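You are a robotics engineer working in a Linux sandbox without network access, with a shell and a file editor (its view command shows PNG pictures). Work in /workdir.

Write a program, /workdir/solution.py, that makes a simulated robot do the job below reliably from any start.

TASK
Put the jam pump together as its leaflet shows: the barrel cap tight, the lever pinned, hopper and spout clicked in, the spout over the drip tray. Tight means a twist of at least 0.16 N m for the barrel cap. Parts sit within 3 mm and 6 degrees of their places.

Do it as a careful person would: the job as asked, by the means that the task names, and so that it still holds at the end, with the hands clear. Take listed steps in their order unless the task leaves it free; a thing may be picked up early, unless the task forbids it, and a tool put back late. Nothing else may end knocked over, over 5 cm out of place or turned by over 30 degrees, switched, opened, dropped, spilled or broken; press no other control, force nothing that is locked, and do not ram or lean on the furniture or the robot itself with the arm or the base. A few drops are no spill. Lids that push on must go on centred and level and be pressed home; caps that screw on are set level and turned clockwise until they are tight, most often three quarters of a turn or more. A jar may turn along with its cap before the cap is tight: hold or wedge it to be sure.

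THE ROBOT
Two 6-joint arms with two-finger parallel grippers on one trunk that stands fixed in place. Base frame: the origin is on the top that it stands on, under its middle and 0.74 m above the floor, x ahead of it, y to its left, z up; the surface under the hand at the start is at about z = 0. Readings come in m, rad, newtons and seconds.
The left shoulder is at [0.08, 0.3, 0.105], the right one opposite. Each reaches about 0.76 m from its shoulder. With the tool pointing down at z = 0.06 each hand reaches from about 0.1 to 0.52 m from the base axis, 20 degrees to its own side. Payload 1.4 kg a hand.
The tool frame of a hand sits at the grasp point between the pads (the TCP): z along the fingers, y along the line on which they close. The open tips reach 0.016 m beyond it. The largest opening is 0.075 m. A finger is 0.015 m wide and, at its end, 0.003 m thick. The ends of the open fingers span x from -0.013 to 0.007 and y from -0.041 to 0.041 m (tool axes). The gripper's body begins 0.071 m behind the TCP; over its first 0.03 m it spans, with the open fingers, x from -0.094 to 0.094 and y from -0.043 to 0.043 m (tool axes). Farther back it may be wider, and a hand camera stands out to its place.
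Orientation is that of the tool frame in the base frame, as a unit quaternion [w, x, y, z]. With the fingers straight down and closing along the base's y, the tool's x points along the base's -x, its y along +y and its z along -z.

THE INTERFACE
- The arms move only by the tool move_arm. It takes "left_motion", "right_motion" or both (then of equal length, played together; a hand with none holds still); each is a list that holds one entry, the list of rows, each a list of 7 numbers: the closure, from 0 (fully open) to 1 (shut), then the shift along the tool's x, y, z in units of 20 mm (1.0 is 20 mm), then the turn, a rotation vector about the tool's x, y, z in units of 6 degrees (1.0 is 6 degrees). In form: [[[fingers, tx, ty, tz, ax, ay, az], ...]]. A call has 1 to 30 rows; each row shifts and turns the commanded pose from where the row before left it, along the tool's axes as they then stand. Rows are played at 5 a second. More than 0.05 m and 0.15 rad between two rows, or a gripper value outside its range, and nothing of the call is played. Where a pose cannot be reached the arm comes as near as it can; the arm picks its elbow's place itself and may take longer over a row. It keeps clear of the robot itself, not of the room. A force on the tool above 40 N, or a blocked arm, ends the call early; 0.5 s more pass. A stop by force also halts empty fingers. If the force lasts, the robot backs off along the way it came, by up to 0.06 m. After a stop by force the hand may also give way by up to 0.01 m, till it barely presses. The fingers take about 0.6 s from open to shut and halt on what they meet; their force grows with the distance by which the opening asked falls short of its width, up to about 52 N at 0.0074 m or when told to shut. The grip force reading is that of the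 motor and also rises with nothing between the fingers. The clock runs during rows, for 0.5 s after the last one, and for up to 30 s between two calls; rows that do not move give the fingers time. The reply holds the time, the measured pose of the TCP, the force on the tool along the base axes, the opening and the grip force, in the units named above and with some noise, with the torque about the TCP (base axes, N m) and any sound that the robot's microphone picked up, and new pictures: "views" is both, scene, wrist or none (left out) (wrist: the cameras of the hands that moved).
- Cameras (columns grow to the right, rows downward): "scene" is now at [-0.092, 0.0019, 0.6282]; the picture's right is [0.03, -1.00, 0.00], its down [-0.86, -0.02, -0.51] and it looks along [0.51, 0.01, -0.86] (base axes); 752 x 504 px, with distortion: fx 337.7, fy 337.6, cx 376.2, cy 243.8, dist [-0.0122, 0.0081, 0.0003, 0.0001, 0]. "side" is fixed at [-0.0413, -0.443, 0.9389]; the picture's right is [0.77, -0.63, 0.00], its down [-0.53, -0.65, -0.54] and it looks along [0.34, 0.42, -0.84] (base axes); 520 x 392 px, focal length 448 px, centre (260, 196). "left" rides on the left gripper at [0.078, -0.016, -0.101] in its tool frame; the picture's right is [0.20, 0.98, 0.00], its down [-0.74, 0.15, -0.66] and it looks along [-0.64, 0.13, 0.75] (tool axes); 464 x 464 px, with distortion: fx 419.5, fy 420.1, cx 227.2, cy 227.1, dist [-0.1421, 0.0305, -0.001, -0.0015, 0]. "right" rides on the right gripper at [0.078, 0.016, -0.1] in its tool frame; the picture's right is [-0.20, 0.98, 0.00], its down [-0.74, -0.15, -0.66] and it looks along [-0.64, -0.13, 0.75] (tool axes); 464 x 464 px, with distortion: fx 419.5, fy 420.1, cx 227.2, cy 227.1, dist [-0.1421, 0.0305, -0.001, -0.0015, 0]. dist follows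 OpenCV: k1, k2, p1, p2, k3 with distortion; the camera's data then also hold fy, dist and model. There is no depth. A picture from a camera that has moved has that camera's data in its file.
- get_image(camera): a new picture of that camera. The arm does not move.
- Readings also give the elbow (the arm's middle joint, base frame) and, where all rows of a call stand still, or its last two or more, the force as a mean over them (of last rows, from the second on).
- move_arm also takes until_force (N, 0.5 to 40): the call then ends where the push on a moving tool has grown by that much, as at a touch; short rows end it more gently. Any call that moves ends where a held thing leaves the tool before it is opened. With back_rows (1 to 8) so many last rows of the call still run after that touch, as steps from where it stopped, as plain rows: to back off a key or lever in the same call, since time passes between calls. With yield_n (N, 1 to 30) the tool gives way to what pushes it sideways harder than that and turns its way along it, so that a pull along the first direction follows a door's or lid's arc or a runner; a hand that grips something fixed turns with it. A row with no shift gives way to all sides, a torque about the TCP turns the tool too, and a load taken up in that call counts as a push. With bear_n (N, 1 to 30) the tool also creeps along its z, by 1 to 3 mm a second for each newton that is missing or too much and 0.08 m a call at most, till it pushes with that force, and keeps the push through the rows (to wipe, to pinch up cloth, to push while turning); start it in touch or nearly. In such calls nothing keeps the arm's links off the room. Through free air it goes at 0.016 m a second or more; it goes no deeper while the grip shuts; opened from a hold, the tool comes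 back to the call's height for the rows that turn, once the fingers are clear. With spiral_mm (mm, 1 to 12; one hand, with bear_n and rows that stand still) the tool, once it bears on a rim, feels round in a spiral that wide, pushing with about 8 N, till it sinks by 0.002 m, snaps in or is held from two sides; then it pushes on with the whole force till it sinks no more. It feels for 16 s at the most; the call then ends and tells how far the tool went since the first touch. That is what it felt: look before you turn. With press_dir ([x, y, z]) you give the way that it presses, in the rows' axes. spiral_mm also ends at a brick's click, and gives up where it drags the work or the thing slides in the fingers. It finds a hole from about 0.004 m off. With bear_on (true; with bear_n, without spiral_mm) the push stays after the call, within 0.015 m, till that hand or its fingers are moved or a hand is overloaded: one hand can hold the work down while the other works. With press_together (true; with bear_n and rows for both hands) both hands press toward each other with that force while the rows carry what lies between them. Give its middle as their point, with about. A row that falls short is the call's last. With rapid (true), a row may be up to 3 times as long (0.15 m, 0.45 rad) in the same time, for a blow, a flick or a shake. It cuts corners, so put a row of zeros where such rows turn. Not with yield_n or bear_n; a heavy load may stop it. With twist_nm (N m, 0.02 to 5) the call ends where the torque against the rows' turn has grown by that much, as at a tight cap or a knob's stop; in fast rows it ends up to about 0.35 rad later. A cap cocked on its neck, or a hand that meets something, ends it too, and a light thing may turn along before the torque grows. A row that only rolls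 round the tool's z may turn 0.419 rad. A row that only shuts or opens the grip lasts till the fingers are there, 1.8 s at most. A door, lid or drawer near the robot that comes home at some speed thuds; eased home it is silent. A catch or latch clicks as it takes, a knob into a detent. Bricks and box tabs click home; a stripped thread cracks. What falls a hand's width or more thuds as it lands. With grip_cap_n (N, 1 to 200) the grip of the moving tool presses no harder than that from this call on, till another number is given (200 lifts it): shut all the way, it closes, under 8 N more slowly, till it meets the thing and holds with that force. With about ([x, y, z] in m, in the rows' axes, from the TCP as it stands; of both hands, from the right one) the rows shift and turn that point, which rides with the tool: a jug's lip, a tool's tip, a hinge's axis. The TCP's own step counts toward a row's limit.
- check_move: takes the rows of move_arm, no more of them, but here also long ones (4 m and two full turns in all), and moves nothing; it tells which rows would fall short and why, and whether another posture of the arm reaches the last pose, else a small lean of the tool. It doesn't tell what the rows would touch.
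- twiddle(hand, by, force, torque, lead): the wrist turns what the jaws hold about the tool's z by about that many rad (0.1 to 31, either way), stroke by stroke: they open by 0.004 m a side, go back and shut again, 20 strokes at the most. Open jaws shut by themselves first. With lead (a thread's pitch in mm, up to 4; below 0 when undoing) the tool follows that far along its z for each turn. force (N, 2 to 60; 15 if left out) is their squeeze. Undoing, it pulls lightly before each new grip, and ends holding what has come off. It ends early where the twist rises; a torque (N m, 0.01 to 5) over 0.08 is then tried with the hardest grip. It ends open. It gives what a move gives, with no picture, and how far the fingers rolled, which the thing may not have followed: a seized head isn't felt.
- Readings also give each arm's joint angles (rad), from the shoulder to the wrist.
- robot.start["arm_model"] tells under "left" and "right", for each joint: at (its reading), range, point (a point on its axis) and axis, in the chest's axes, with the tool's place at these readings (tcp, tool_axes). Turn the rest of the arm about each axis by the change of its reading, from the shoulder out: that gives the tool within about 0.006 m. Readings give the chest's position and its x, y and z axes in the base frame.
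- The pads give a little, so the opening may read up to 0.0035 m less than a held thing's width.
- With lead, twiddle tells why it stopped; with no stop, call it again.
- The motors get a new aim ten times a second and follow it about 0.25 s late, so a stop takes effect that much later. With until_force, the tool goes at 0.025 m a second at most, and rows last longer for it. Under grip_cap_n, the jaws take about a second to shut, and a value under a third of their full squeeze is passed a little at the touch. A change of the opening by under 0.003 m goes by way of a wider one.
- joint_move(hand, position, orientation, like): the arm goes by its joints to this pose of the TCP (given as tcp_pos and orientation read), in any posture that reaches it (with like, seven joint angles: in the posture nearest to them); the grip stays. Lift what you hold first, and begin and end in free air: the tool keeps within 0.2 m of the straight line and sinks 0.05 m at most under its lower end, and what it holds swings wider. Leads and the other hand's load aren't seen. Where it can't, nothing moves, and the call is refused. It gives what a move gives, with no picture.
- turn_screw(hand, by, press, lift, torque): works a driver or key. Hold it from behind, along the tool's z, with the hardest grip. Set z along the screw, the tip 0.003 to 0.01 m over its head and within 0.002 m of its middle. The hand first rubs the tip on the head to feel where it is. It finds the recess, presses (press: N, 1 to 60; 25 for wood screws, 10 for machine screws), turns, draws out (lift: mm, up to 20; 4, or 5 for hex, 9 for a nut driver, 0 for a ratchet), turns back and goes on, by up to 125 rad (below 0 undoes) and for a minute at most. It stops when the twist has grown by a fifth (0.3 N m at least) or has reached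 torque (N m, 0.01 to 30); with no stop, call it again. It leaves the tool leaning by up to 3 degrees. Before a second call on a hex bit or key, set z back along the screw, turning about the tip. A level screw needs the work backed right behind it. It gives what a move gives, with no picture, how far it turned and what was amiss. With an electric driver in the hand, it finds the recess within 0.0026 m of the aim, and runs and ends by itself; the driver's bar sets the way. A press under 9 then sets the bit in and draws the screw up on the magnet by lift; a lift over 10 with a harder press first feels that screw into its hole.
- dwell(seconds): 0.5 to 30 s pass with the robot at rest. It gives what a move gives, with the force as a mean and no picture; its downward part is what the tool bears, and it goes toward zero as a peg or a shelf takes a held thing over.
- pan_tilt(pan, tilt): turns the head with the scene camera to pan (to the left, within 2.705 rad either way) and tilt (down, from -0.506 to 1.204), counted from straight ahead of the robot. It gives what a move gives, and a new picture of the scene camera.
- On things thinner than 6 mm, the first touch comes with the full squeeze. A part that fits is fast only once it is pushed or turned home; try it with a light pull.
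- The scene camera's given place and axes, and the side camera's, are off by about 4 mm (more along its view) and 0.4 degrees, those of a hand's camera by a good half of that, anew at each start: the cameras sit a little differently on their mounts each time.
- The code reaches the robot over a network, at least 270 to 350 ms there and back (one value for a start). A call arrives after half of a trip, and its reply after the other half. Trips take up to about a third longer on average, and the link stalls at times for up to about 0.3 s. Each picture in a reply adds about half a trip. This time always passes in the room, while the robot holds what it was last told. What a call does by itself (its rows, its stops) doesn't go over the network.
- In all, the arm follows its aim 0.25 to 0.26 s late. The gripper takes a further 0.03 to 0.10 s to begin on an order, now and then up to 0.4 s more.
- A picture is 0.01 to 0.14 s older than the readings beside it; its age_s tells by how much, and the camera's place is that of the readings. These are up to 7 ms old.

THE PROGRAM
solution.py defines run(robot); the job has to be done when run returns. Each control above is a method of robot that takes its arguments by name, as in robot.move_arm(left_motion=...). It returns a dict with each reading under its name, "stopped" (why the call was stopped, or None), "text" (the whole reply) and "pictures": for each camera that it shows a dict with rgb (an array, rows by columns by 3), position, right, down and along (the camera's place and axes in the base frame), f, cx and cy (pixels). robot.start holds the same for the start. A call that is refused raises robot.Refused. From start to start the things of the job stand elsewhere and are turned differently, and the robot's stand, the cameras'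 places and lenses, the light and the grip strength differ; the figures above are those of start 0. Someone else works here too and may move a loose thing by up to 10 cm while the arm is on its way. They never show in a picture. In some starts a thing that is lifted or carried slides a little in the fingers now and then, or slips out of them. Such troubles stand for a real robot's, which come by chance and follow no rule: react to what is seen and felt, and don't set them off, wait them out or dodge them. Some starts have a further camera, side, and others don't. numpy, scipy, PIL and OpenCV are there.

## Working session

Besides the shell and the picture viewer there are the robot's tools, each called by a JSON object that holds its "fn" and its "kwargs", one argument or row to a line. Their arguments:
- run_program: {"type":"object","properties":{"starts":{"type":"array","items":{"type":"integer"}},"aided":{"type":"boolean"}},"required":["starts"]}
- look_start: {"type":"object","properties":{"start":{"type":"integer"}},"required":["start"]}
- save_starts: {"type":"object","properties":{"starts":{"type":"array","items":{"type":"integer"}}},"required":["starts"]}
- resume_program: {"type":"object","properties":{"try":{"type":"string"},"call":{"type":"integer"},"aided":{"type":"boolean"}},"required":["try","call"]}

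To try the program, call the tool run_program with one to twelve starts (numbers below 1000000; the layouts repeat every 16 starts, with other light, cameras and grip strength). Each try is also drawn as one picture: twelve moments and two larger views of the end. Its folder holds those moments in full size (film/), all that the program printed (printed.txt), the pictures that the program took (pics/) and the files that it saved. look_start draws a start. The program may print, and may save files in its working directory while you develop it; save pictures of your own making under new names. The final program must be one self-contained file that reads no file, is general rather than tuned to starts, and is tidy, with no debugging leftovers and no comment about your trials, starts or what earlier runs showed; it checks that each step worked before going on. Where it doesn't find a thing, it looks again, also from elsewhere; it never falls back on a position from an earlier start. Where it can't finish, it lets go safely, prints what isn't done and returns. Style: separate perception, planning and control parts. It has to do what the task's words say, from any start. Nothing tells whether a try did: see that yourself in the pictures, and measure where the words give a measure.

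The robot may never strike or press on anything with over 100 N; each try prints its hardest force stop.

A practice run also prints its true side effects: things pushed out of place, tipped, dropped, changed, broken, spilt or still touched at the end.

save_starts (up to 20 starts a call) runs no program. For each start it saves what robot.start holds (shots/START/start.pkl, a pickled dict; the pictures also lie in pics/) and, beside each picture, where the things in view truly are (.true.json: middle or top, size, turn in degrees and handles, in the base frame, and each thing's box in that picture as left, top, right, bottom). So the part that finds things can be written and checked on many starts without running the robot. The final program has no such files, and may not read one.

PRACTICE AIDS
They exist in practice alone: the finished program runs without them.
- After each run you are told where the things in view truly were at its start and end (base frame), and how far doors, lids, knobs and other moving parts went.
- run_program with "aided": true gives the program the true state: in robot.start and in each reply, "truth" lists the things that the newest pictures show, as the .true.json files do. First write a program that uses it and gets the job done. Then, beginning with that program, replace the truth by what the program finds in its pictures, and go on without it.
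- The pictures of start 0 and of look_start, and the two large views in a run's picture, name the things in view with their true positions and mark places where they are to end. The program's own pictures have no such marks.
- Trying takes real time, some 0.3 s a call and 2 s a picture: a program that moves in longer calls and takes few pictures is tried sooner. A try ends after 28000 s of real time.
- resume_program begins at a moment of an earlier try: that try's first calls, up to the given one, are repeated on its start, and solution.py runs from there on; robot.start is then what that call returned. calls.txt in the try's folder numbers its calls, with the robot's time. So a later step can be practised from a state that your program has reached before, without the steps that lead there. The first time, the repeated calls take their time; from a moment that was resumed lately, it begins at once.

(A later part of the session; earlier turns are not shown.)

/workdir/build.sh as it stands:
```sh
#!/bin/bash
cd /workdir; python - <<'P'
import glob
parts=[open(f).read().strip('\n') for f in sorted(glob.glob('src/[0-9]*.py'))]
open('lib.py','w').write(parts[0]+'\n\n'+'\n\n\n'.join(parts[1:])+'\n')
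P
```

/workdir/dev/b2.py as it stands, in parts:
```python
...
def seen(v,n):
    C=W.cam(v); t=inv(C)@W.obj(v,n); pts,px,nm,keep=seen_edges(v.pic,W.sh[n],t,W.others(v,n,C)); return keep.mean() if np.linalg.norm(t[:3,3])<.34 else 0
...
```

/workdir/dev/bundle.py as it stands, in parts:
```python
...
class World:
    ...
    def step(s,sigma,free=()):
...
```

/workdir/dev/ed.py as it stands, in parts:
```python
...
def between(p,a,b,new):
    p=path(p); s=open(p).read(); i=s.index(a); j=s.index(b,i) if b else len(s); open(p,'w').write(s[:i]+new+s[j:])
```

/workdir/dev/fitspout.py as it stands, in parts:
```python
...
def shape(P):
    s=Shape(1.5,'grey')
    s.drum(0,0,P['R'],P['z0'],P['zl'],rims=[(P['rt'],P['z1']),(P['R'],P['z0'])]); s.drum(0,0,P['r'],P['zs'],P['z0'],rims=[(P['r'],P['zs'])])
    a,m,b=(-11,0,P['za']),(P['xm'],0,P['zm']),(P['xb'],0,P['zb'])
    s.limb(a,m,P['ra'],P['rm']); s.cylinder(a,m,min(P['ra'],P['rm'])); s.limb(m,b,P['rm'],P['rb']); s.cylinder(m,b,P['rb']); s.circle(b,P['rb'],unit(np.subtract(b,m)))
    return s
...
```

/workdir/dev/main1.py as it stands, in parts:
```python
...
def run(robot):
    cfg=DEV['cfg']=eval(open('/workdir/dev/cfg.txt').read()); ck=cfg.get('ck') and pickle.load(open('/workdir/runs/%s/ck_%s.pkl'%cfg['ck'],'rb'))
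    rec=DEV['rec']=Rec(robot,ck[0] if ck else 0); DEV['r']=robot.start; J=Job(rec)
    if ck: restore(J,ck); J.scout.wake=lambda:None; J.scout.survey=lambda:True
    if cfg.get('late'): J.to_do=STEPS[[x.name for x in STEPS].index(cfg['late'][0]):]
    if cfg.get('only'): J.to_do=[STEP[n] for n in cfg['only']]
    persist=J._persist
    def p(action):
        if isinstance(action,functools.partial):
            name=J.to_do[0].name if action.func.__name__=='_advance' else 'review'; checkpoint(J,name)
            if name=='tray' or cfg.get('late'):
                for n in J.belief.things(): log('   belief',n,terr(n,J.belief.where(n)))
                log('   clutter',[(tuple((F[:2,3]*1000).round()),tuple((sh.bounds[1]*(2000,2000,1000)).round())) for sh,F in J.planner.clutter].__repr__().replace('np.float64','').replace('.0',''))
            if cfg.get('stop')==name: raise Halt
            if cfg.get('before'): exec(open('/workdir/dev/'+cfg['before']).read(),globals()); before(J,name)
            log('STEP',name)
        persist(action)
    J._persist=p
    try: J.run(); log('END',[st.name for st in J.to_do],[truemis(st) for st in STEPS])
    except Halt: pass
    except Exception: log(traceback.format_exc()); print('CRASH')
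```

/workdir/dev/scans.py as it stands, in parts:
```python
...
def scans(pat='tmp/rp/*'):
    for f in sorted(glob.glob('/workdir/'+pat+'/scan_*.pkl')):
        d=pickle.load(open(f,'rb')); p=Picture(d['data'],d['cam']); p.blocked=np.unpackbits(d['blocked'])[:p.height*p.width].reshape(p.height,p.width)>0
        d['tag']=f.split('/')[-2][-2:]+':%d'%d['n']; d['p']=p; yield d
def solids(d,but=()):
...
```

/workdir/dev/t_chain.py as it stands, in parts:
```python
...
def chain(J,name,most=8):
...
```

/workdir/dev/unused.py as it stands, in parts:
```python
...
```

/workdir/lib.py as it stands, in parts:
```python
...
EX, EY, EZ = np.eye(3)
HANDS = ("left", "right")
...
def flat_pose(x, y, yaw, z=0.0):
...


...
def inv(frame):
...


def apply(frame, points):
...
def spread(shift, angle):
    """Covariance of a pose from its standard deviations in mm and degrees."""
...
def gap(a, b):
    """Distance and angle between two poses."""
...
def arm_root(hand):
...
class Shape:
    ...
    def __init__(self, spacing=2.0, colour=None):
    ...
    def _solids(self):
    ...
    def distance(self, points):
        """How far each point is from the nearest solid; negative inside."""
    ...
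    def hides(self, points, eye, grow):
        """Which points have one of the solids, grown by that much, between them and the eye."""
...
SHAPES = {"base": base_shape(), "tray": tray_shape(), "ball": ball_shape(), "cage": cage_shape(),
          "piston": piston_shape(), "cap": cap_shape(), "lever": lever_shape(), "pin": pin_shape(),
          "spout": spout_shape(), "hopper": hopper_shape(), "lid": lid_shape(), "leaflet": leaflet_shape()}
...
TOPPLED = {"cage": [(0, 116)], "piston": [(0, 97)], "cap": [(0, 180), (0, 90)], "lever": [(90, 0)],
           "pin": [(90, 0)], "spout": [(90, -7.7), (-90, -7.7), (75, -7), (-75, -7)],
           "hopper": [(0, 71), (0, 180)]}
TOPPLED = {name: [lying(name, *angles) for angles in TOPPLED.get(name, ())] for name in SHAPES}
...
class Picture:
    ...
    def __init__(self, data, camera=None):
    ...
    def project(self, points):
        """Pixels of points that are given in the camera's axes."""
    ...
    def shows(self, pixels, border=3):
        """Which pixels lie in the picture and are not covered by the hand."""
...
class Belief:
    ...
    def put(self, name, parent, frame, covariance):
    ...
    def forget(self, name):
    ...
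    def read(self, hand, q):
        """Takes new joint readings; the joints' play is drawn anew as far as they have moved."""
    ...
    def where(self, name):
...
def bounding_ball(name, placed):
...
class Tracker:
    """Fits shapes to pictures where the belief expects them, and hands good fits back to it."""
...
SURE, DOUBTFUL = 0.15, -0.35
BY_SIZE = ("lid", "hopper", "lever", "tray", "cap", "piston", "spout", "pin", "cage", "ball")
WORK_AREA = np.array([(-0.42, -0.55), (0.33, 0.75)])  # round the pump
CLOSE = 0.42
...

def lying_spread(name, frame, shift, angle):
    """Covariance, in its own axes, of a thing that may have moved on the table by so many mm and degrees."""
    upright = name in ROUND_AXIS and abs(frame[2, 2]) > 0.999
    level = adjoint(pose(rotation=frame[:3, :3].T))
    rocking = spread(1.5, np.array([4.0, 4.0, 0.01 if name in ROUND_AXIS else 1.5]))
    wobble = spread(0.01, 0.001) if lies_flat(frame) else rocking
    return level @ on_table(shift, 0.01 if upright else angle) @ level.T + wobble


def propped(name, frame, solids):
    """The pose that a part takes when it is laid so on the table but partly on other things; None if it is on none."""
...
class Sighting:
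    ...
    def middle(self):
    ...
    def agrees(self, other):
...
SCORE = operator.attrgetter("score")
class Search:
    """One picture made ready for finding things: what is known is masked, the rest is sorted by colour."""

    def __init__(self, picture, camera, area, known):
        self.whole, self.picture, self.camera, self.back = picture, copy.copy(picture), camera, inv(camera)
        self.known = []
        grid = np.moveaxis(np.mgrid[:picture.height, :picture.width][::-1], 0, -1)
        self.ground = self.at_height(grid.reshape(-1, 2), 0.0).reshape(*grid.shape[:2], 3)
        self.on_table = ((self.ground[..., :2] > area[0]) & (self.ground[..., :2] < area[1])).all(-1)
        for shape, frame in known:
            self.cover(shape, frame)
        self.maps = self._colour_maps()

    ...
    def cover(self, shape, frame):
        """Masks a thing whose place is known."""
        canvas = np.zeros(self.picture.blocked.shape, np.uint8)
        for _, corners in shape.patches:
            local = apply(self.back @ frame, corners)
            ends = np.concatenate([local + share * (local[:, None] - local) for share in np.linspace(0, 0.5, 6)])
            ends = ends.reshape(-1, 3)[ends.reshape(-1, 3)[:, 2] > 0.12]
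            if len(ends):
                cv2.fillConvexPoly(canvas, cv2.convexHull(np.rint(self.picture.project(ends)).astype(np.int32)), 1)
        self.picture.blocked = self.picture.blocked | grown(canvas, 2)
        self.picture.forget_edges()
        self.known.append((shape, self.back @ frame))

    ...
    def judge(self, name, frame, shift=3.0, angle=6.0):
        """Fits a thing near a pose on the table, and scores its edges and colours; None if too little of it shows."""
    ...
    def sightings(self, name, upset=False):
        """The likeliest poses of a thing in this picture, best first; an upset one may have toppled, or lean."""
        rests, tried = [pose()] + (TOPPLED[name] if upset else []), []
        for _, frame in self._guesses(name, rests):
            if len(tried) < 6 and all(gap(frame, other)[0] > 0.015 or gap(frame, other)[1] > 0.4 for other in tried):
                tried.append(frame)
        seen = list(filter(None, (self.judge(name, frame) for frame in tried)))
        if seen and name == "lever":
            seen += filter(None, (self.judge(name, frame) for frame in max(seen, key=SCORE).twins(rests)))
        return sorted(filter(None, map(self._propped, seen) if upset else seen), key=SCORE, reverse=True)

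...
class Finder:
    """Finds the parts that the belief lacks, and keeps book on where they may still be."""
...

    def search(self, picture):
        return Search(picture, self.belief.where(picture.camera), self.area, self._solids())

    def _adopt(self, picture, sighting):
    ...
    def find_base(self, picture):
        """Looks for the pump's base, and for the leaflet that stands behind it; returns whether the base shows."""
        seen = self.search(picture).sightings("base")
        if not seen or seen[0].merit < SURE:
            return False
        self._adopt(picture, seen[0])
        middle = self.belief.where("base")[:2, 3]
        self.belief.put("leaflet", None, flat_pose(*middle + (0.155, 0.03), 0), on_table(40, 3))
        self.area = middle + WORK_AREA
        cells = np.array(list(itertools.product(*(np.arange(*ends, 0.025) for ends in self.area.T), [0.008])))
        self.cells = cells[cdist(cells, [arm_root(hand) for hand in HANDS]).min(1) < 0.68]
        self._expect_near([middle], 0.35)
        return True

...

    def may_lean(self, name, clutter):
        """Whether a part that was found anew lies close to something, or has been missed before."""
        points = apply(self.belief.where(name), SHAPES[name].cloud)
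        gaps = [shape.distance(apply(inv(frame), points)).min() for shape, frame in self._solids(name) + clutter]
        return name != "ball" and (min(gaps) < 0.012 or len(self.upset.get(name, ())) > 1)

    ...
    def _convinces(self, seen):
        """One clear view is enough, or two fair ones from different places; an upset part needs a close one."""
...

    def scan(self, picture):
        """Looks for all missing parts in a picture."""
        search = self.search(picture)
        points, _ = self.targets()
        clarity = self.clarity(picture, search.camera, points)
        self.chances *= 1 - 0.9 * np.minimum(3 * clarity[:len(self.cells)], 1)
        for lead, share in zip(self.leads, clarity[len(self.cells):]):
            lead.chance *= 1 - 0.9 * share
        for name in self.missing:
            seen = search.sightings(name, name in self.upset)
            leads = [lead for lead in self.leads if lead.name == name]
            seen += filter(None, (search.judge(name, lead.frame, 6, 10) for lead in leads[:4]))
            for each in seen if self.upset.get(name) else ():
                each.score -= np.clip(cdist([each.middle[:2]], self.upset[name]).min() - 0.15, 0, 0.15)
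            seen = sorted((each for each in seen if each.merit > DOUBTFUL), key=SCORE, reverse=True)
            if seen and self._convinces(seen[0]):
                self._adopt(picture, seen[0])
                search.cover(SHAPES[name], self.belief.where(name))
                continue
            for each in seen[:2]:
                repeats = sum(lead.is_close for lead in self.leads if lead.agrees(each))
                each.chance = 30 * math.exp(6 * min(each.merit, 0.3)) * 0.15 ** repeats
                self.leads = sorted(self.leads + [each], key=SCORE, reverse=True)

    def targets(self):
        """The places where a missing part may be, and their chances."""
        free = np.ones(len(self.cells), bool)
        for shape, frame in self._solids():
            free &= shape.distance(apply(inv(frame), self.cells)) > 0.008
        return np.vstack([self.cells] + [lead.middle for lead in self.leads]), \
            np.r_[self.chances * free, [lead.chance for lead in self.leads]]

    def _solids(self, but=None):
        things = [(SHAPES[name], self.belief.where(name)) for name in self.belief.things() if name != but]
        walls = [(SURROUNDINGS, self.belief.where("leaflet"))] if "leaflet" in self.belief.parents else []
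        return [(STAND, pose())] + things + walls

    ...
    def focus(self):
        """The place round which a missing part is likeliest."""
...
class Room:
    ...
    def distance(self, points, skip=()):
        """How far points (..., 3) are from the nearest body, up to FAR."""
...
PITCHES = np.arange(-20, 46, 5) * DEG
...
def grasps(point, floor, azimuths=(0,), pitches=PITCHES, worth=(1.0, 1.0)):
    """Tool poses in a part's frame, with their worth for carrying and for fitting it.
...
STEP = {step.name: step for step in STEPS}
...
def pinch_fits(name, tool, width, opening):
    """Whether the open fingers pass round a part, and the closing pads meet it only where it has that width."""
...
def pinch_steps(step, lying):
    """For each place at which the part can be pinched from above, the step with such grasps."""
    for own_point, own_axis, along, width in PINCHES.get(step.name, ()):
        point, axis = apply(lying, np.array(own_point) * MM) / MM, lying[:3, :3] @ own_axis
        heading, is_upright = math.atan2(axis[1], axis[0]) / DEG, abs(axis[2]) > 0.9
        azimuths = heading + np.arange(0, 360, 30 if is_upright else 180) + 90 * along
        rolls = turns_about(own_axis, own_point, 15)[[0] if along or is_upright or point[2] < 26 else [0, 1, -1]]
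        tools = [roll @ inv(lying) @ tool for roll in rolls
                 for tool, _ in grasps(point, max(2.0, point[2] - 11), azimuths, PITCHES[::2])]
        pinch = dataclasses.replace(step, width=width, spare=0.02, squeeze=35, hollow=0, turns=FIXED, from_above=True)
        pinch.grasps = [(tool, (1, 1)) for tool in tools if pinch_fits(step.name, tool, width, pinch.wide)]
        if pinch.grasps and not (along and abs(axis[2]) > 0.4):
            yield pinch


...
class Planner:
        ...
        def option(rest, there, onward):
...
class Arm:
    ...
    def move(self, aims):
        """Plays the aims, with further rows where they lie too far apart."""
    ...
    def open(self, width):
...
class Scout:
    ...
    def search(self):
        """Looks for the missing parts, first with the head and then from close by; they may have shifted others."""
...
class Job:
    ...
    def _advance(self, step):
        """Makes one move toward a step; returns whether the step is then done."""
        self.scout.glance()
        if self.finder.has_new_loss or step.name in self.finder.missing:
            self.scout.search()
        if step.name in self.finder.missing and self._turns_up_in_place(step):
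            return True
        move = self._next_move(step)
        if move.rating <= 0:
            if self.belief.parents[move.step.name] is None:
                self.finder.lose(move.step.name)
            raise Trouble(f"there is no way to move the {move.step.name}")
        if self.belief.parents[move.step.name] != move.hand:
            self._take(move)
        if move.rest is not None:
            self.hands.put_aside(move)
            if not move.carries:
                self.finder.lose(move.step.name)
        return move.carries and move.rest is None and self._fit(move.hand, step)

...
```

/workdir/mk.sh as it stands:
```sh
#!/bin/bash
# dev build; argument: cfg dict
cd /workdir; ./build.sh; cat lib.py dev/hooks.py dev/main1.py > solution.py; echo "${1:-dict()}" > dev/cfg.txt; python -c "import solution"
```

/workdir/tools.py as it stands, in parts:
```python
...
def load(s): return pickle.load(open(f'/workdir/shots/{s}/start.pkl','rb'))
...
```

```bash
cd /workdir && sed -n 1,62p src/22_parts.py; grep -n "def hides" -A22 src/20_shapes.py; grep -n "def add_board" -A16 src/22_parts.py; grep -n "def leaflet_shape" -A10 src/22_parts.py
```

```text
# ======================================================================================
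# The pump's parts. Each frame lies on the table under its part; the base's x points to its back.
# ======================================================================================

NECK, BARREL, SOCKET, HINGE, TRAY_BAY = (54.3, 52.3), (5.3, -52.1), (-9.9, 14.2), (80.7, -52.1), (-63.3, 13.1)
DECK_HEIGHT, HINGE_HEIGHT = 59.7, 149.0


def base_shape():
    s = Shape(2.5, "red")
    s.slab(-98, 98, -98, 98, 0.7, 10.7, 4)
    s.colour = None
    s.slab(-24.7, 91.3, -87.9, 87.9, 10.7, DECK_HEIGHT, 1.5)
    s.rectangle(-94.1, -32.5, -38.8, 65, 16.7, trim=1)
    s.rectangle(-92.1, -34.5, -36.8, 63, 16.7, trim=1)
    s.spacing, deck = 2.0, DECK_HEIGHT
    s.drum(*NECK, 27, deck, 76.8, rims=[(27, 76.8), (27, deck)])
    s.drum(*NECK, 22.9, 76.8, 92.3, rims=[(22.9, 92.3), (17.6, 91.6)])
    s.drum(*BARREL, 19.2, deck, 110, rims=[(18, 111.9), (15.2, 111.9), (19.2, deck)])
    s.drum(*SOCKET, 13, deck, 74.6, rims=[(12.8, 74.6), (8.7, 74.6), (13, deck)])
    front, back, right, left, floor, top = 68.9, 96.0, -65.8, -38.3, 140.0, 165.1
    s.box(front, back, right, left, deck, floor)
    s.line((front, right, floor), (front, left, floor))
    s.line((front, right, deck), (front, left, deck))
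    for y, inward in ((right, 1), (left, -1)):
        s.box(front, back, *sorted((y, y + 7.2 * inward)), floor, top)
        s.line((front, y, deck), (front, y, top))
        s.line((back, y, deck), (back, y, top))
        s.line((front, y + 7.2 * inward, floor), (front, y + 7.2 * inward, top - 3))
        s.line((front, y, top), (back, y, top))
        s.line((front, y + 4.8 * inward, top), (back, y + 4.8 * inward, top))
        s.line((front, y, deck), (back - 5, y, deck))
        s.circle((HINGE[0], y, HINGE_HEIGHT), 4.3, EY)
    return s


def tray_shape():
    s = Shape(2.0, "grey")
    s.rounded_rectangle(26.2, 48.2, 6.7, 17)
    s.rounded_rectangle(25.0, 47.0, 5.5, 17)
    s.rounded_rectangle(25.4, 47.5, 6.7, 0)
    s.box(-25.2, 25.2, -47.2, 47.2, 0, 16.5)
    return s


def ball_shape():
    s = Shape(colour="red")
    s.sphere((0, 0, 8), 7.8)
    return s


def cage_shape():
    s = Shape(1.2, "blue")
    s.drum(0, 0, 17.4, 0, 6.5, rims=[(17.4, 6.5), (17.4, 1.5)])
    s.drum(0, 0, 5.9, 6.5, 29, rims=[(5.4, 30)])
    return s


def piston_shape():
    s = Shape(1.2, "grey")
    s.drum(0, 0, 12.9, 1, 14.7, rims=[(12.9, 14.7), (12.8, 1.1), (13, 6.1), (13, 8.4)])
    s.colour = None
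159:    def hides(self, points, eye, grow):
160-        """Which points have one of the solids, grown by that much, between them and the eye."""
161-        if not self.solids:
162-            return np.zeros(len(points), bool)
163-        is_round, axes, middles, halves = (column[:self.opaque] for column in self._solids)
164-        start, ray = (points - middles) @ axes, (eye - points) @ axes + 1e-10
165-        halves = np.maximum(halves + grow, 0.1 * MM)
166-        first, second = (-halves - start) / ray, (halves - start) / ray
167-        near, far = np.minimum(first, second), np.maximum(first, second)
168-        enter = np.maximum(np.maximum(near[..., 0], near[..., 1]), np.maximum(near[..., 2], 0))
169-        leave = np.minimum(np.minimum(far[..., 0], far[..., 1]), np.minimum(far[..., 2], 1))
170-        (x, y), (dx, dy) = start[is_round].transpose(2, 0, 1)[:2], ray[is_round].transpose(2, 0, 1)[:2]
171-        a, b = dx * dx + dy * dy, dx * x + dy * y
172-        root = np.sqrt(np.maximum(b * b - a * (x * x + y * y - halves[is_round, :, 0] ** 2), 0))
173-        enter[is_round] = np.maximum(enter[is_round], (-b - root) / a)
174-        leave[is_round] = np.minimum(leave[is_round], (-b + root) / a)
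175-        return ((enter < leave) & (leave < 1)).any(0)
176-
177-
142:def add_board(s, right, left):
143-    """A board that leans back on its easel, with its lower edge along y."""
144-    s.solid(False, pose(np.array([75, (right + left) / 2, 132.5]) * MM, rot(EY * math.atan2(146, 263))),
145-            np.array([3, (left - right) / 2, 151]) * MM)
146-    s.box(146, 193, right, left, 0, 255)
147-    s.box(75, 146, right, left, 0, 130)
148-
149-
150-def leaflet_shape():
151-    """Its origin is under the middle of the board's lower edge."""
152-    s = Shape(6.0)
153-    corners = [(0, -210, 2), (0, 210, 2), (146, 210, 265), (146, -210, 265)]
154-    for k in range(4):
155-        s.line(corners[k - 1], corners[k], trim=3)
156-    add_board(s, -210, 210)
157-    return s
158-
150:def leaflet_shape():
151-    """Its origin is under the middle of the board's lower edge."""
152-    s = Shape(6.0)
153-    corners = [(0, -210, 2), (0, 210, 2), (146, 210, 265), (146, -210, 265)]
154-    for k in range(4):
155-        s.line(corners[k - 1], corners[k], trim=3)
156-    add_board(s, -210, 210)
157-    return s
158-
159-
160-SHAPES = {"base": base_shape(), "tray": tray_shape(), "ball": ball_shape(), "cage": cage_shape(),
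```

```bash
cd /workdir && cat > tmp/e.py <<'E'
from dev.ed import *
sub('36_finding','''    def __init__(self, picture, camera, area, known):
        self.whole, self.picture, self.camera, self.back = picture, copy.copy(picture), camera, inv(camera)
        self.known = []
''','''    def __init__(self, picture, camera, area, known, with_plate=False):
        self.whole, self.picture, self.camera, self.back = picture, copy.copy(picture), camera, inv(camera)
        self.known, self.with_plate = [], with_plate
''')
sub('36_finding','''        """Masks a thing whose place is known."""
        canvas = np.zeros(self.picture.blocked.shape, np.uint8)
        for _, corners in shape.patches:
            local''','''        """Masks a thing whose place is known; the pump's plate may count as a part of the table."""
        canvas = np.zeros(self.picture.blocked.shape, np.uint8)
        for colour, corners in shape.patches:
            if self.with_plate and shape is SHAPES["base"] and colour == "red":
                continue
            local''')
sub('36_finding','''    def search(self, picture):
        return Search(picture, self.belief.where(picture.camera), self.area, self._solids())
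''','''    def search(self, picture, with_plate=False):
        return Search(picture, self.belief.where(picture.camera), self.area, self._solids(), with_plate)
''')
between('36_finding','''        self.cells = cells[cdist''','''    def may_lean''','''        cells[SHAPES["base"].distance(apply(inv(self.belief.where("base")), cells)) < 0.008, 2] = 0.02
        self.cells = cells[cdist(cells, [arm_root(hand) for hand in HANDS]).min(1) < 0.68]
        self.chances = self._chances_near([middle], 0.35)
        return True

    def _chances_near(self, places, radius):
        return 0.01 + np.exp(-0.5 * (cdist(self.cells[:, :2], places).min(1) / radius) ** 2)

    def lose(self, name):
        """The part is not where it was believed to be, and may have fallen over; or it has still not turned up."""
        places, is_new = self.upset.setdefault(name, []), name in self.belief.parents
        if is_new:
            places.append(bounding_ball(name, self.belief.where(name))[0][:2])
            self.belief.forget(name)
            self.leads = []
        places = [place for each in self.missing for place in self.upset.get(each, ())]
        if places:
            self.chances = self._chances_near(places, 0.1) if is_new \\
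                else self.chances + 0.2 * self._chances_near(places, 0.1)
        self.has_new_loss = True

    def _stray(self, seen):
        """How much farther a sighting is from where the part was missed than a part usually gets."""
        places = self.upset.get(seen.name)
        return max(0.0, cdist([seen.middle[:2]], places).min() - 0.15) if places else 0.0

''')
between('36_finding','''        search = self.search(picture)
        points, _ = self.targets()''','''        for lead, share in zip''','''        search = self.search(picture, any(name in self.upset and name not in RED_PARTS for name in self.missing))
        points, _ = self.targets()
        clarity = self.clarity(picture, search.camera, points)
        trust = 0.5 if self.has_new_loss and picture.camera == "scene camera" else 0.9
        self.chances *= 1 - trust * np.minimum(3 * clarity[:len(self.cells)], 1)
''')
sub('36_finding','''            for each in seen if self.upset.get(name) else ():
                each.score -= np.clip(cdist([each.middle[:2]], self.upset[name]).min() - 0.15, 0, 0.15)
''','''            for each in seen:
                each.score -= min(self._stray(each), 0.15)
''')
sub('36_finding','''                each.chance = 30 * math.exp(6 * min(each.merit, 0.3)) * 0.15 ** repeats
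''','''                each.chance = 30 * math.exp(6 * min(each.merit, 0.3) - min(10 * self._stray(each), 2.5)) * 0.15 ** repeats
''')
sub('36_finding','''        free = np.ones(len(self.cells), bool)
''','''        cells = apply(inv(self.belief.where("leaflet")), self.cells)
        free = ~SHAPES["leaflet"].hides(cells - 0.02 * EX, 100 * EZ, 0.0)
''')
sub('36_finding','''WORK_AREA =''','''RED_PARTS = ("ball", "pin")
WORK_AREA =''')
sub('42_steps','''        tools = [roll @ inv(lying) @ tool for roll in rolls
                 for tool, _ in grasps(point, max(2.0, point[2] - 11), azimuths, PITCHES[::2])]
''','''        depths = [(11, 1.0)] + [(4.5, 0.5)] * bool(point[2] > 12)
        options = [(roll @ inv(lying) @ tool, (worth, worth)) for roll in rolls for depth, worth in depths
                   for tool, _ in grasps(point, max(2.0, point[2] - depth), azimuths, PITCHES[::2])]
''')
sub('42_steps','''[(tool, (1, 1)) for tool in tools if pinch_fits(step.name, tool, width, pinch.wide)]''','''[option for option in options if pinch_fits(step.name, option[0], width, pinch.wide)]''')
sub('60_job','''            if self.belief.parents[move.step.name] is None:
                self.finder.lose''','''            if self.belief.parents[move.step.name] not in HANDS:
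                self.finder.lose''')
E
./py tmp/e.py && ./build.sh && awk 'length>120' src/*.py; cat > dev/t_plate.py <<'E'
from dev.scans import *
for d in scans(sys.argv[1]):
    if d['missing']!=['spout'] or d['n']<62 or d['n']>int(sys.argv[2]): continue
    out=[]; c=np.array(d['truth']['spout']['centre']); px=d['p'].project(apply(inv(d['camera']),c))
    vis=bool(d['p'].shows(px,0))
    if len(sys.argv)>3 and not vis: continue
    for wp in (False,True):
        s=Search(d['p'],d['camera'],d['area'],solids(d),wp).sightings('spout',True)
        out.append(['%.2f e%.0f z%.0f'%(x.score,np.linalg.norm(apply(x.frame,(-.0255,0,.0205))-c)*1000,x.middle[2]*1000) for x in s[:2]])
    print(d['tag'],d['cam'][0],vis,*out,flush=True)
E
(timeout 200 ./py -m dev.t_plate 'runs/030_start99' 240 v > tmp/c1.txt 2>&1 &); timeout 200 ./py -m dev.t_plate 'runs/029_start159' 260 v > tmp/c2.txt 2>&1; sleep 3; cat tmp/c1.txt; echo; cat tmp/c2.txt
```

```text
                each.chance = 30 * math.exp(6 * min(each.merit, 0.3) - min(10 * self._stray(each), 2.5)) * 0.15 ** repeats
99:73 s True ['1.23 e592 z10', '1.02 e550 z9'] ['1.23 e592 z10', '1.02 e550 z9']
99:74 s True [] []
99:75 s True ['0.90 e205 z6', '0.90 e86 z8'] ['1.14 e18 z22', '1.14 e6 z10']
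99:91 l True ['0.01 e431 z4'] ['0.01 e431 z4']
99:97 r True [] []
99:120 s True ['1.18 e593 z10', '0.98 e580 z8'] ['1.19 e3 z13', '0.98 e580 z8']
99:121 s True [] []
99:122 s True ['0.98 e203 z6', '0.91 e86 z8'] ['1.21 e16 z21', '1.19 e4 z11']
99:126 l True ['0.19 e480 z6', '-0.28 e477 z8'] ['0.91 e6 z12', '0.87 e24 z12']
99:128 l True [] []
99:130 l True [] []
99:164 s True ['1.09 e578 z11', '0.97 e580 z8'] ['1.22 e5 z11', '0.97 e580 z8']
99:165 s True [] []
99:166 s True ['1.05 e29 z19', '0.91 e92 z4'] ['1.22 e17 z22', '1.16 e5 z11']
99:168 l True ['0.52 e125 z8', '0.41 e130 z9'] ['0.98 e20 z6', '0.93 e17 z14']
99:175 l True ['0.11 e349 z10', '0.02 e367 z10'] ['0.11 e349 z10', '0.02 e367 z10']
99:195 l True [] []
99:207 s True ['1.17 e593 z10', '1.04 e584 z7'] ['1.19 e4 z11', '1.17 e593 z10']
99:208 s True [] []
99:209 s True ['1.03 e28 z19', '0.99 e202 z8'] ['1.22 e3 z12', '1.11 e16 z21']
99:212 l True ['0.83 e142 z19'] ['0.83 e142 z19']
99:216 l True ['0.85 e150 z19', '0.72 e155 z9'] ['0.85 e150 z19', '0.72 e155 z9']
99:224 l True [] ['1.04 e7 z10', '0.95 e5 z10']
99:226 l True [] []
99:228 l True ['-0.01 e361 z9'] ['-0.01 e361 z9']

59:63 l True ['-0.32 e32 z9'] []
59:83 l True ['-0.54 e317 z11'] ['1.12 e11 z6', '-0.54 e317 z11']
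59:87 r True ['1.13 e9 z8', '0.59 e23 z23'] ['1.18 e11 z6', '-0.17 e393 z10']
59:108 s True ['1.22 e6 z19', '1.13 e35 z19'] ['1.30 e6 z19', '1.29 e9 z8']
59:109 s True ['1.26 e5 z19', '1.11 e40 z19'] ['1.28 e6 z19', '1.10 e40 z19']
59:110 s True ['1.24 e7 z9', '1.05 e44 z19'] ['1.28 e8 z8', '1.19 e22 z11']
59:112 r True ['1.07 e6 z9', '0.88 e8 z19'] ['1.13 e10 z6', '0.98 e5 z19']
59:140 s True ['1.29 e6 z19', '1.15 e40 z19'] ['1.33 e6 z19', '1.25 e8 z8']
59:141 s True ['1.27 e5 z19', '1.17 e38 z19'] ['1.29 e5 z19', '1.25 e9 z7']
59:142 s True ['1.11 e8 z8', '1.10 e36 z19'] ['1.19 e21 z9', '1.19 e6 z10']
59:145 r True ['0.06 e426 z8', '-0.03 e383 z7'] ['0.53 e29 z12']
59:147 r True ['1.10 e10 z6', '0.20 e424 z9'] ['0.77 e28 z26', '0.61 e36 z7']
59:176 s True ['1.30 e5 z19', '1.21 e38 z19'] ['1.34 e5 z19', '1.30 e8 z9']
59:177 s True ['1.30 e5 z19', '1.18 e31 z19'] ['1.32 e5 z19', '1.27 e24 z8']
59:178 s True ['1.13 e9 z8', '1.08 e34 z19'] ['1.24 e5 z19', '1.22 e24 z8']
59:182 r True ['1.08 e8 z9', '0.18 e404 z11'] ['0.73 e37 z13', '0.68 e21 z19']
59:209 s True ['1.29 e5 z19', '1.18 e9 z19'] ['1.33 e5 z19', '1.29 e9 z8']
59:210 s True ['1.26 e6 z19', '1.18 e34 z19'] ['1.30 e5 z19', '1.28 e8 z8']
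59:211 s True ['1.16 e9 z7', '1.06 e32 z19'] ['1.28 e5 z19', '1.21 e22 z9']
59:214 l True [] []
59:220 r True ['-0.01 e263 z19', '-0.11 e278 z10'] ['0.70 e22 z25', '0.67 e81 z23']
59:222 r True ['1.06 e11 z6', '0.08 e372 z11'] ['0.78 e23 z26', '0.74 e45 z29']
59:249 s True ['1.25 e6 z19', '1.13 e28 z19'] ['1.29 e5 z19', '1.27 e10 z7']
59:250 s True ['1.34 e5 z19', '1.22 e518 z9'] ['1.35 e5 z19', '1.29 e22 z8']
59:251 s True ['1.17 e7 z19', '1.12 e33 z19'] ['1.23 e8 z9', '1.22 e7 z19']
59:255 r True ['0.26 e474 z8', '0.11 e437 z8'] ['0.76 e25 z22', '0.71 e18 z18']
```

```bash
cd /workdir && cat > tmp/e.py <<'E'
from dev.ed import *
between('36_finding','''    def scan(self, picture):''','''    def targets''','''    def scan(self, picture):
        """Looks for all missing parts in a picture; one that has fallen may also lie on the pump's plate."""
        fallen = [name for name in self.missing if name in self.upset and name not in RED_PARTS]
        searches = [self.search(picture, with_plate) for with_plate in (False, True)[:1 + bool(fallen)]]
        points, _ = self.targets()
        clarity = self.clarity(picture, searches[0].camera, points)
        trust = 0.5 if self.has_new_loss and picture.camera == "scene camera" else 0.9
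        self.chances *= 1 - trust * np.minimum(3 * clarity[:len(self.cells)], 1)
        for lead, share in zip(self.leads, clarity[len(self.cells):]):
            lead.chance *= 1 - 0.9 * share
        for name in self.missing:
            seen = self._sightings(name, searches[:1 + (name in fallen)])
            if seen and self._convinces(seen[0]):
                self._adopt(picture, seen[0])
                for search in searches:
                    search.cover(SHAPES[name], self.belief.where(name))
            else:
                self._note_leads(seen)

    def _sightings(self, name, searches):
        """The fair sightings of a part, new ones and those that earlier pictures suggest, best first."""
        seen = [each for search in searches for each in search.sightings(name, name in self.upset)]
        leads = [lead for lead in self.leads if lead.name == name]
        seen += filter(None, (searches[-1].judge(name, lead.frame, 6, 10) for lead in leads[:4]))
        for each in seen:
            each.score -= min(self._stray(each), 0.15)
        return sorted((each for each in seen if each.merit > DOUBTFUL), key=SCORE, reverse=True)

    def _note_leads(self, seen):
        """Keeps the two best sightings for a closer look; one that has had such looks is worth less."""
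        for each in seen[:1] + [other for other in seen[1:] if differs(other.frame, seen[0].frame)][:1]:
            repeats = sum(lead.is_close for lead in self.leads if lead.agrees(each))
            each.chance = 30 * math.exp(6 * min(each.merit, 0.3) - min(10 * self._stray(each), 2.5)) * 0.15 ** repeats
            self.leads = sorted(self.leads + [each], key=SCORE, reverse=True)

''')
sub('36_finding','all(gap(frame, other)[0] > 0.015 or gap(frame, other)[1] > 0.4 for other in tried)','all(differs(frame, other) for other in tried)')
sub('36_finding','''def lying_spread(''','''def differs(frame, other):
    distance, angle = gap(frame, other)
    return distance > 0.015 or angle > 0.4


def lying_spread(''')
E
./py tmp/e.py && ./build.sh && awk 'length>120' src/*.py; ./py dev/unused.py; cat > dev/t_cells.py <<'E'
from dev.t_chain import *
J=job('022_start99','spout'); b=J.belief; ck=U(open('runs/022_start99/ck_spout.pkl','rb')).load()
f=Finder(b,Tracker(b)); f.area=ck[4]['area']; cells=ck[4]['cells'].copy(); cells[SHAPES["base"].distance(apply(inv(b.where("base")), cells)) < 0.008, 2] = 0.02
f.cells=cells; f.chances=np.ones(len(cells)); P,C=f.targets()
xs=np.unique(P[:,0]); ys=np.unique(P[:,1])
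for x in xs[::-1][:22]: print(''.join((lambda m:' ' if not m.any() else '#' if C[m][0]==0 else '^' if P[m][0,2]>.01 else '.')((P[:,0]==x)&(P[:,1]==y)) for y in ys[::-1]))
f.lose('spout'); f.lose('spout'); print(f.chances.max(), f.focus(), f.missing)
# on the plate
rng=np.random.default_rng(0); ok=0; N=0
for run in ('022_start99','020_start79','021_start92','021_start87'):
  for k in range(4):
    J=job(run,'spout'); b=J.belief; B=b.where('base')
    while True:
        F=B@flat_pose(rng.uniform(-.1,-.03),rng.choice([-1,1])*rng.uniform(.05,.1),rng.uniform(0,6.3))@TOPPLED['spout'][k%2]
        G=propped('spout',F,[(SHAPES[n],b.where(n)) for n in ('base','tray')])
        if G is not None and apply(G,SHAPES['spout'].cloud)[:,2].max()<.04: break
    b.put('spout',None,G,spread(1,1)); t=time.time(); r=chain(J,'spout'); print(run,(apply(inv(B)@G,(0,0,.02))*1000).round(),r,'%.0fs'%(time.time()-t),flush=True)
E
timeout 150 ./py -m dev.t_cells
```

```text
once: []
          ####.......#################..............
        ######.......#################..............
       #######.......#################..............
     ................#################..............
    .................#################..............
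   ###########.......#################..............
  ..................................................
 ...................................................
 ..............................^^...................
.....................###.########^..................
.....................###.^#######^..................
...............####...#..^#######^..................
...............####......^#######^..................
...............####......^#######^..................
................###......^^####^^^..................
.........................^^####^^^..................
.........................^^####^^^..................
....................................................
....................................................
....................................................
.....................#..............................
.....................#..............................
1.211487303780686 [0.2 0.3 0. ] ['spout']
022_start99 [ -62. -111.   13.] (True, ['0.87r/pinch', '0.82l/meet', '1.16l']) 3s
022_start99 [-78.  95.  23.] (True, ['0.45l/rest', '0.57l']) 2s
022_start99 [-69.  85.  23.] (True, ['0.21l/rest', '0.51l/rest', '0.57l']) 2s
022_start99 [-58. -70.  23.] (True, ['0.10r/pinch', '0.48l/meet', '1.28l/rest', '1.16l']) 3s
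020_start79 [-109.  -99.   13.] (True, ['0.07r/pinch', '1.39r/pinch', '1.31l/pinch', '1.31r/meet', '1.48r']) 9s
020_start79 [-52.  95.  23.] (True, ['0.06r/pinch', '1.41r/pinch', '1.10l/pinch', '1.11r/meet', '1.53r']) 16s
020_start79 [ -57. -104.   17.] (True, ['0.01r/pinch', '1.42r/pinch', '0.90l/pinch', '0.89r/meet', '0.97r']) 8s
020_start79 [-82. -58.  23.] (True, ['0.23r/rest', '0.69r']) 1s
021_start92 [-67. -69.  23.] (True, ['0.10r/pinch', '0.43l/meet', '1.50l']) 3s
021_start92 [-82.  83.  23.] (True, ['0.31r/pinch', '0.31l/meet', '0.40l/rest', '0.68l/rest', '0.56r']) 5s
021_start92 [-51. 106.  15.] (True, ['0.20r/pinch', '0.50l/meet', '0.61l/rest', '0.56r']) 3s
021_start92 [-50. -97.  18.] (True, ['0.28r/pinch', '0.29l/meet', '0.65l']) 2s
021_start87 [ -50. -101.   16.] (True, ['0.01r/pinch', '1.43r/pinch', '0.89r/pinch', '0.88l/meet', '1.28l']) 7s
021_start87 [-70. -81.  23.] (True, ['0.33r/pinch', '0.33l/meet', '0.35l/rest', '0.86r']) 3s
021_start87 [-48. 103.  13.] (True, ['0.28l/pinch', '0.28r/meet', '0.65r/rest', '1.21r/rest', '1.42l']) 3s
021_start87 [ -66. -123.   12.] (True, ['1.00l/pinch', '0.94r/meet', '1.39r']) 3s
```

```bash
cd /workdir && rm -rf src_031 && cp -r src src_031
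./py - <<'E'
s=open('dev/main1.py').read()
s=s.replace("    if cfg.get('only'): J.to_do=[STEP[n] for n in cfg['only']]\n","    if cfg.get('only'): J.to_do=[STEP[n] for n in cfg['drops'][int(re.search(r'start(\\d+)',os.getcwd())[1])]]\n")
open('dev/main1.py','w').write(s)
E
./mk.sh "dict(only=True, stop='review', most=225, drops={99:['spout'],102:['spout'],115:['spout'],104:['spout'],127:['spout'],98:['ball'],120:['ball'],101:['cage'],105:['piston'],107:['tray'],113:['hopper'],122:['piston']})"
```

```text
(no output)
```

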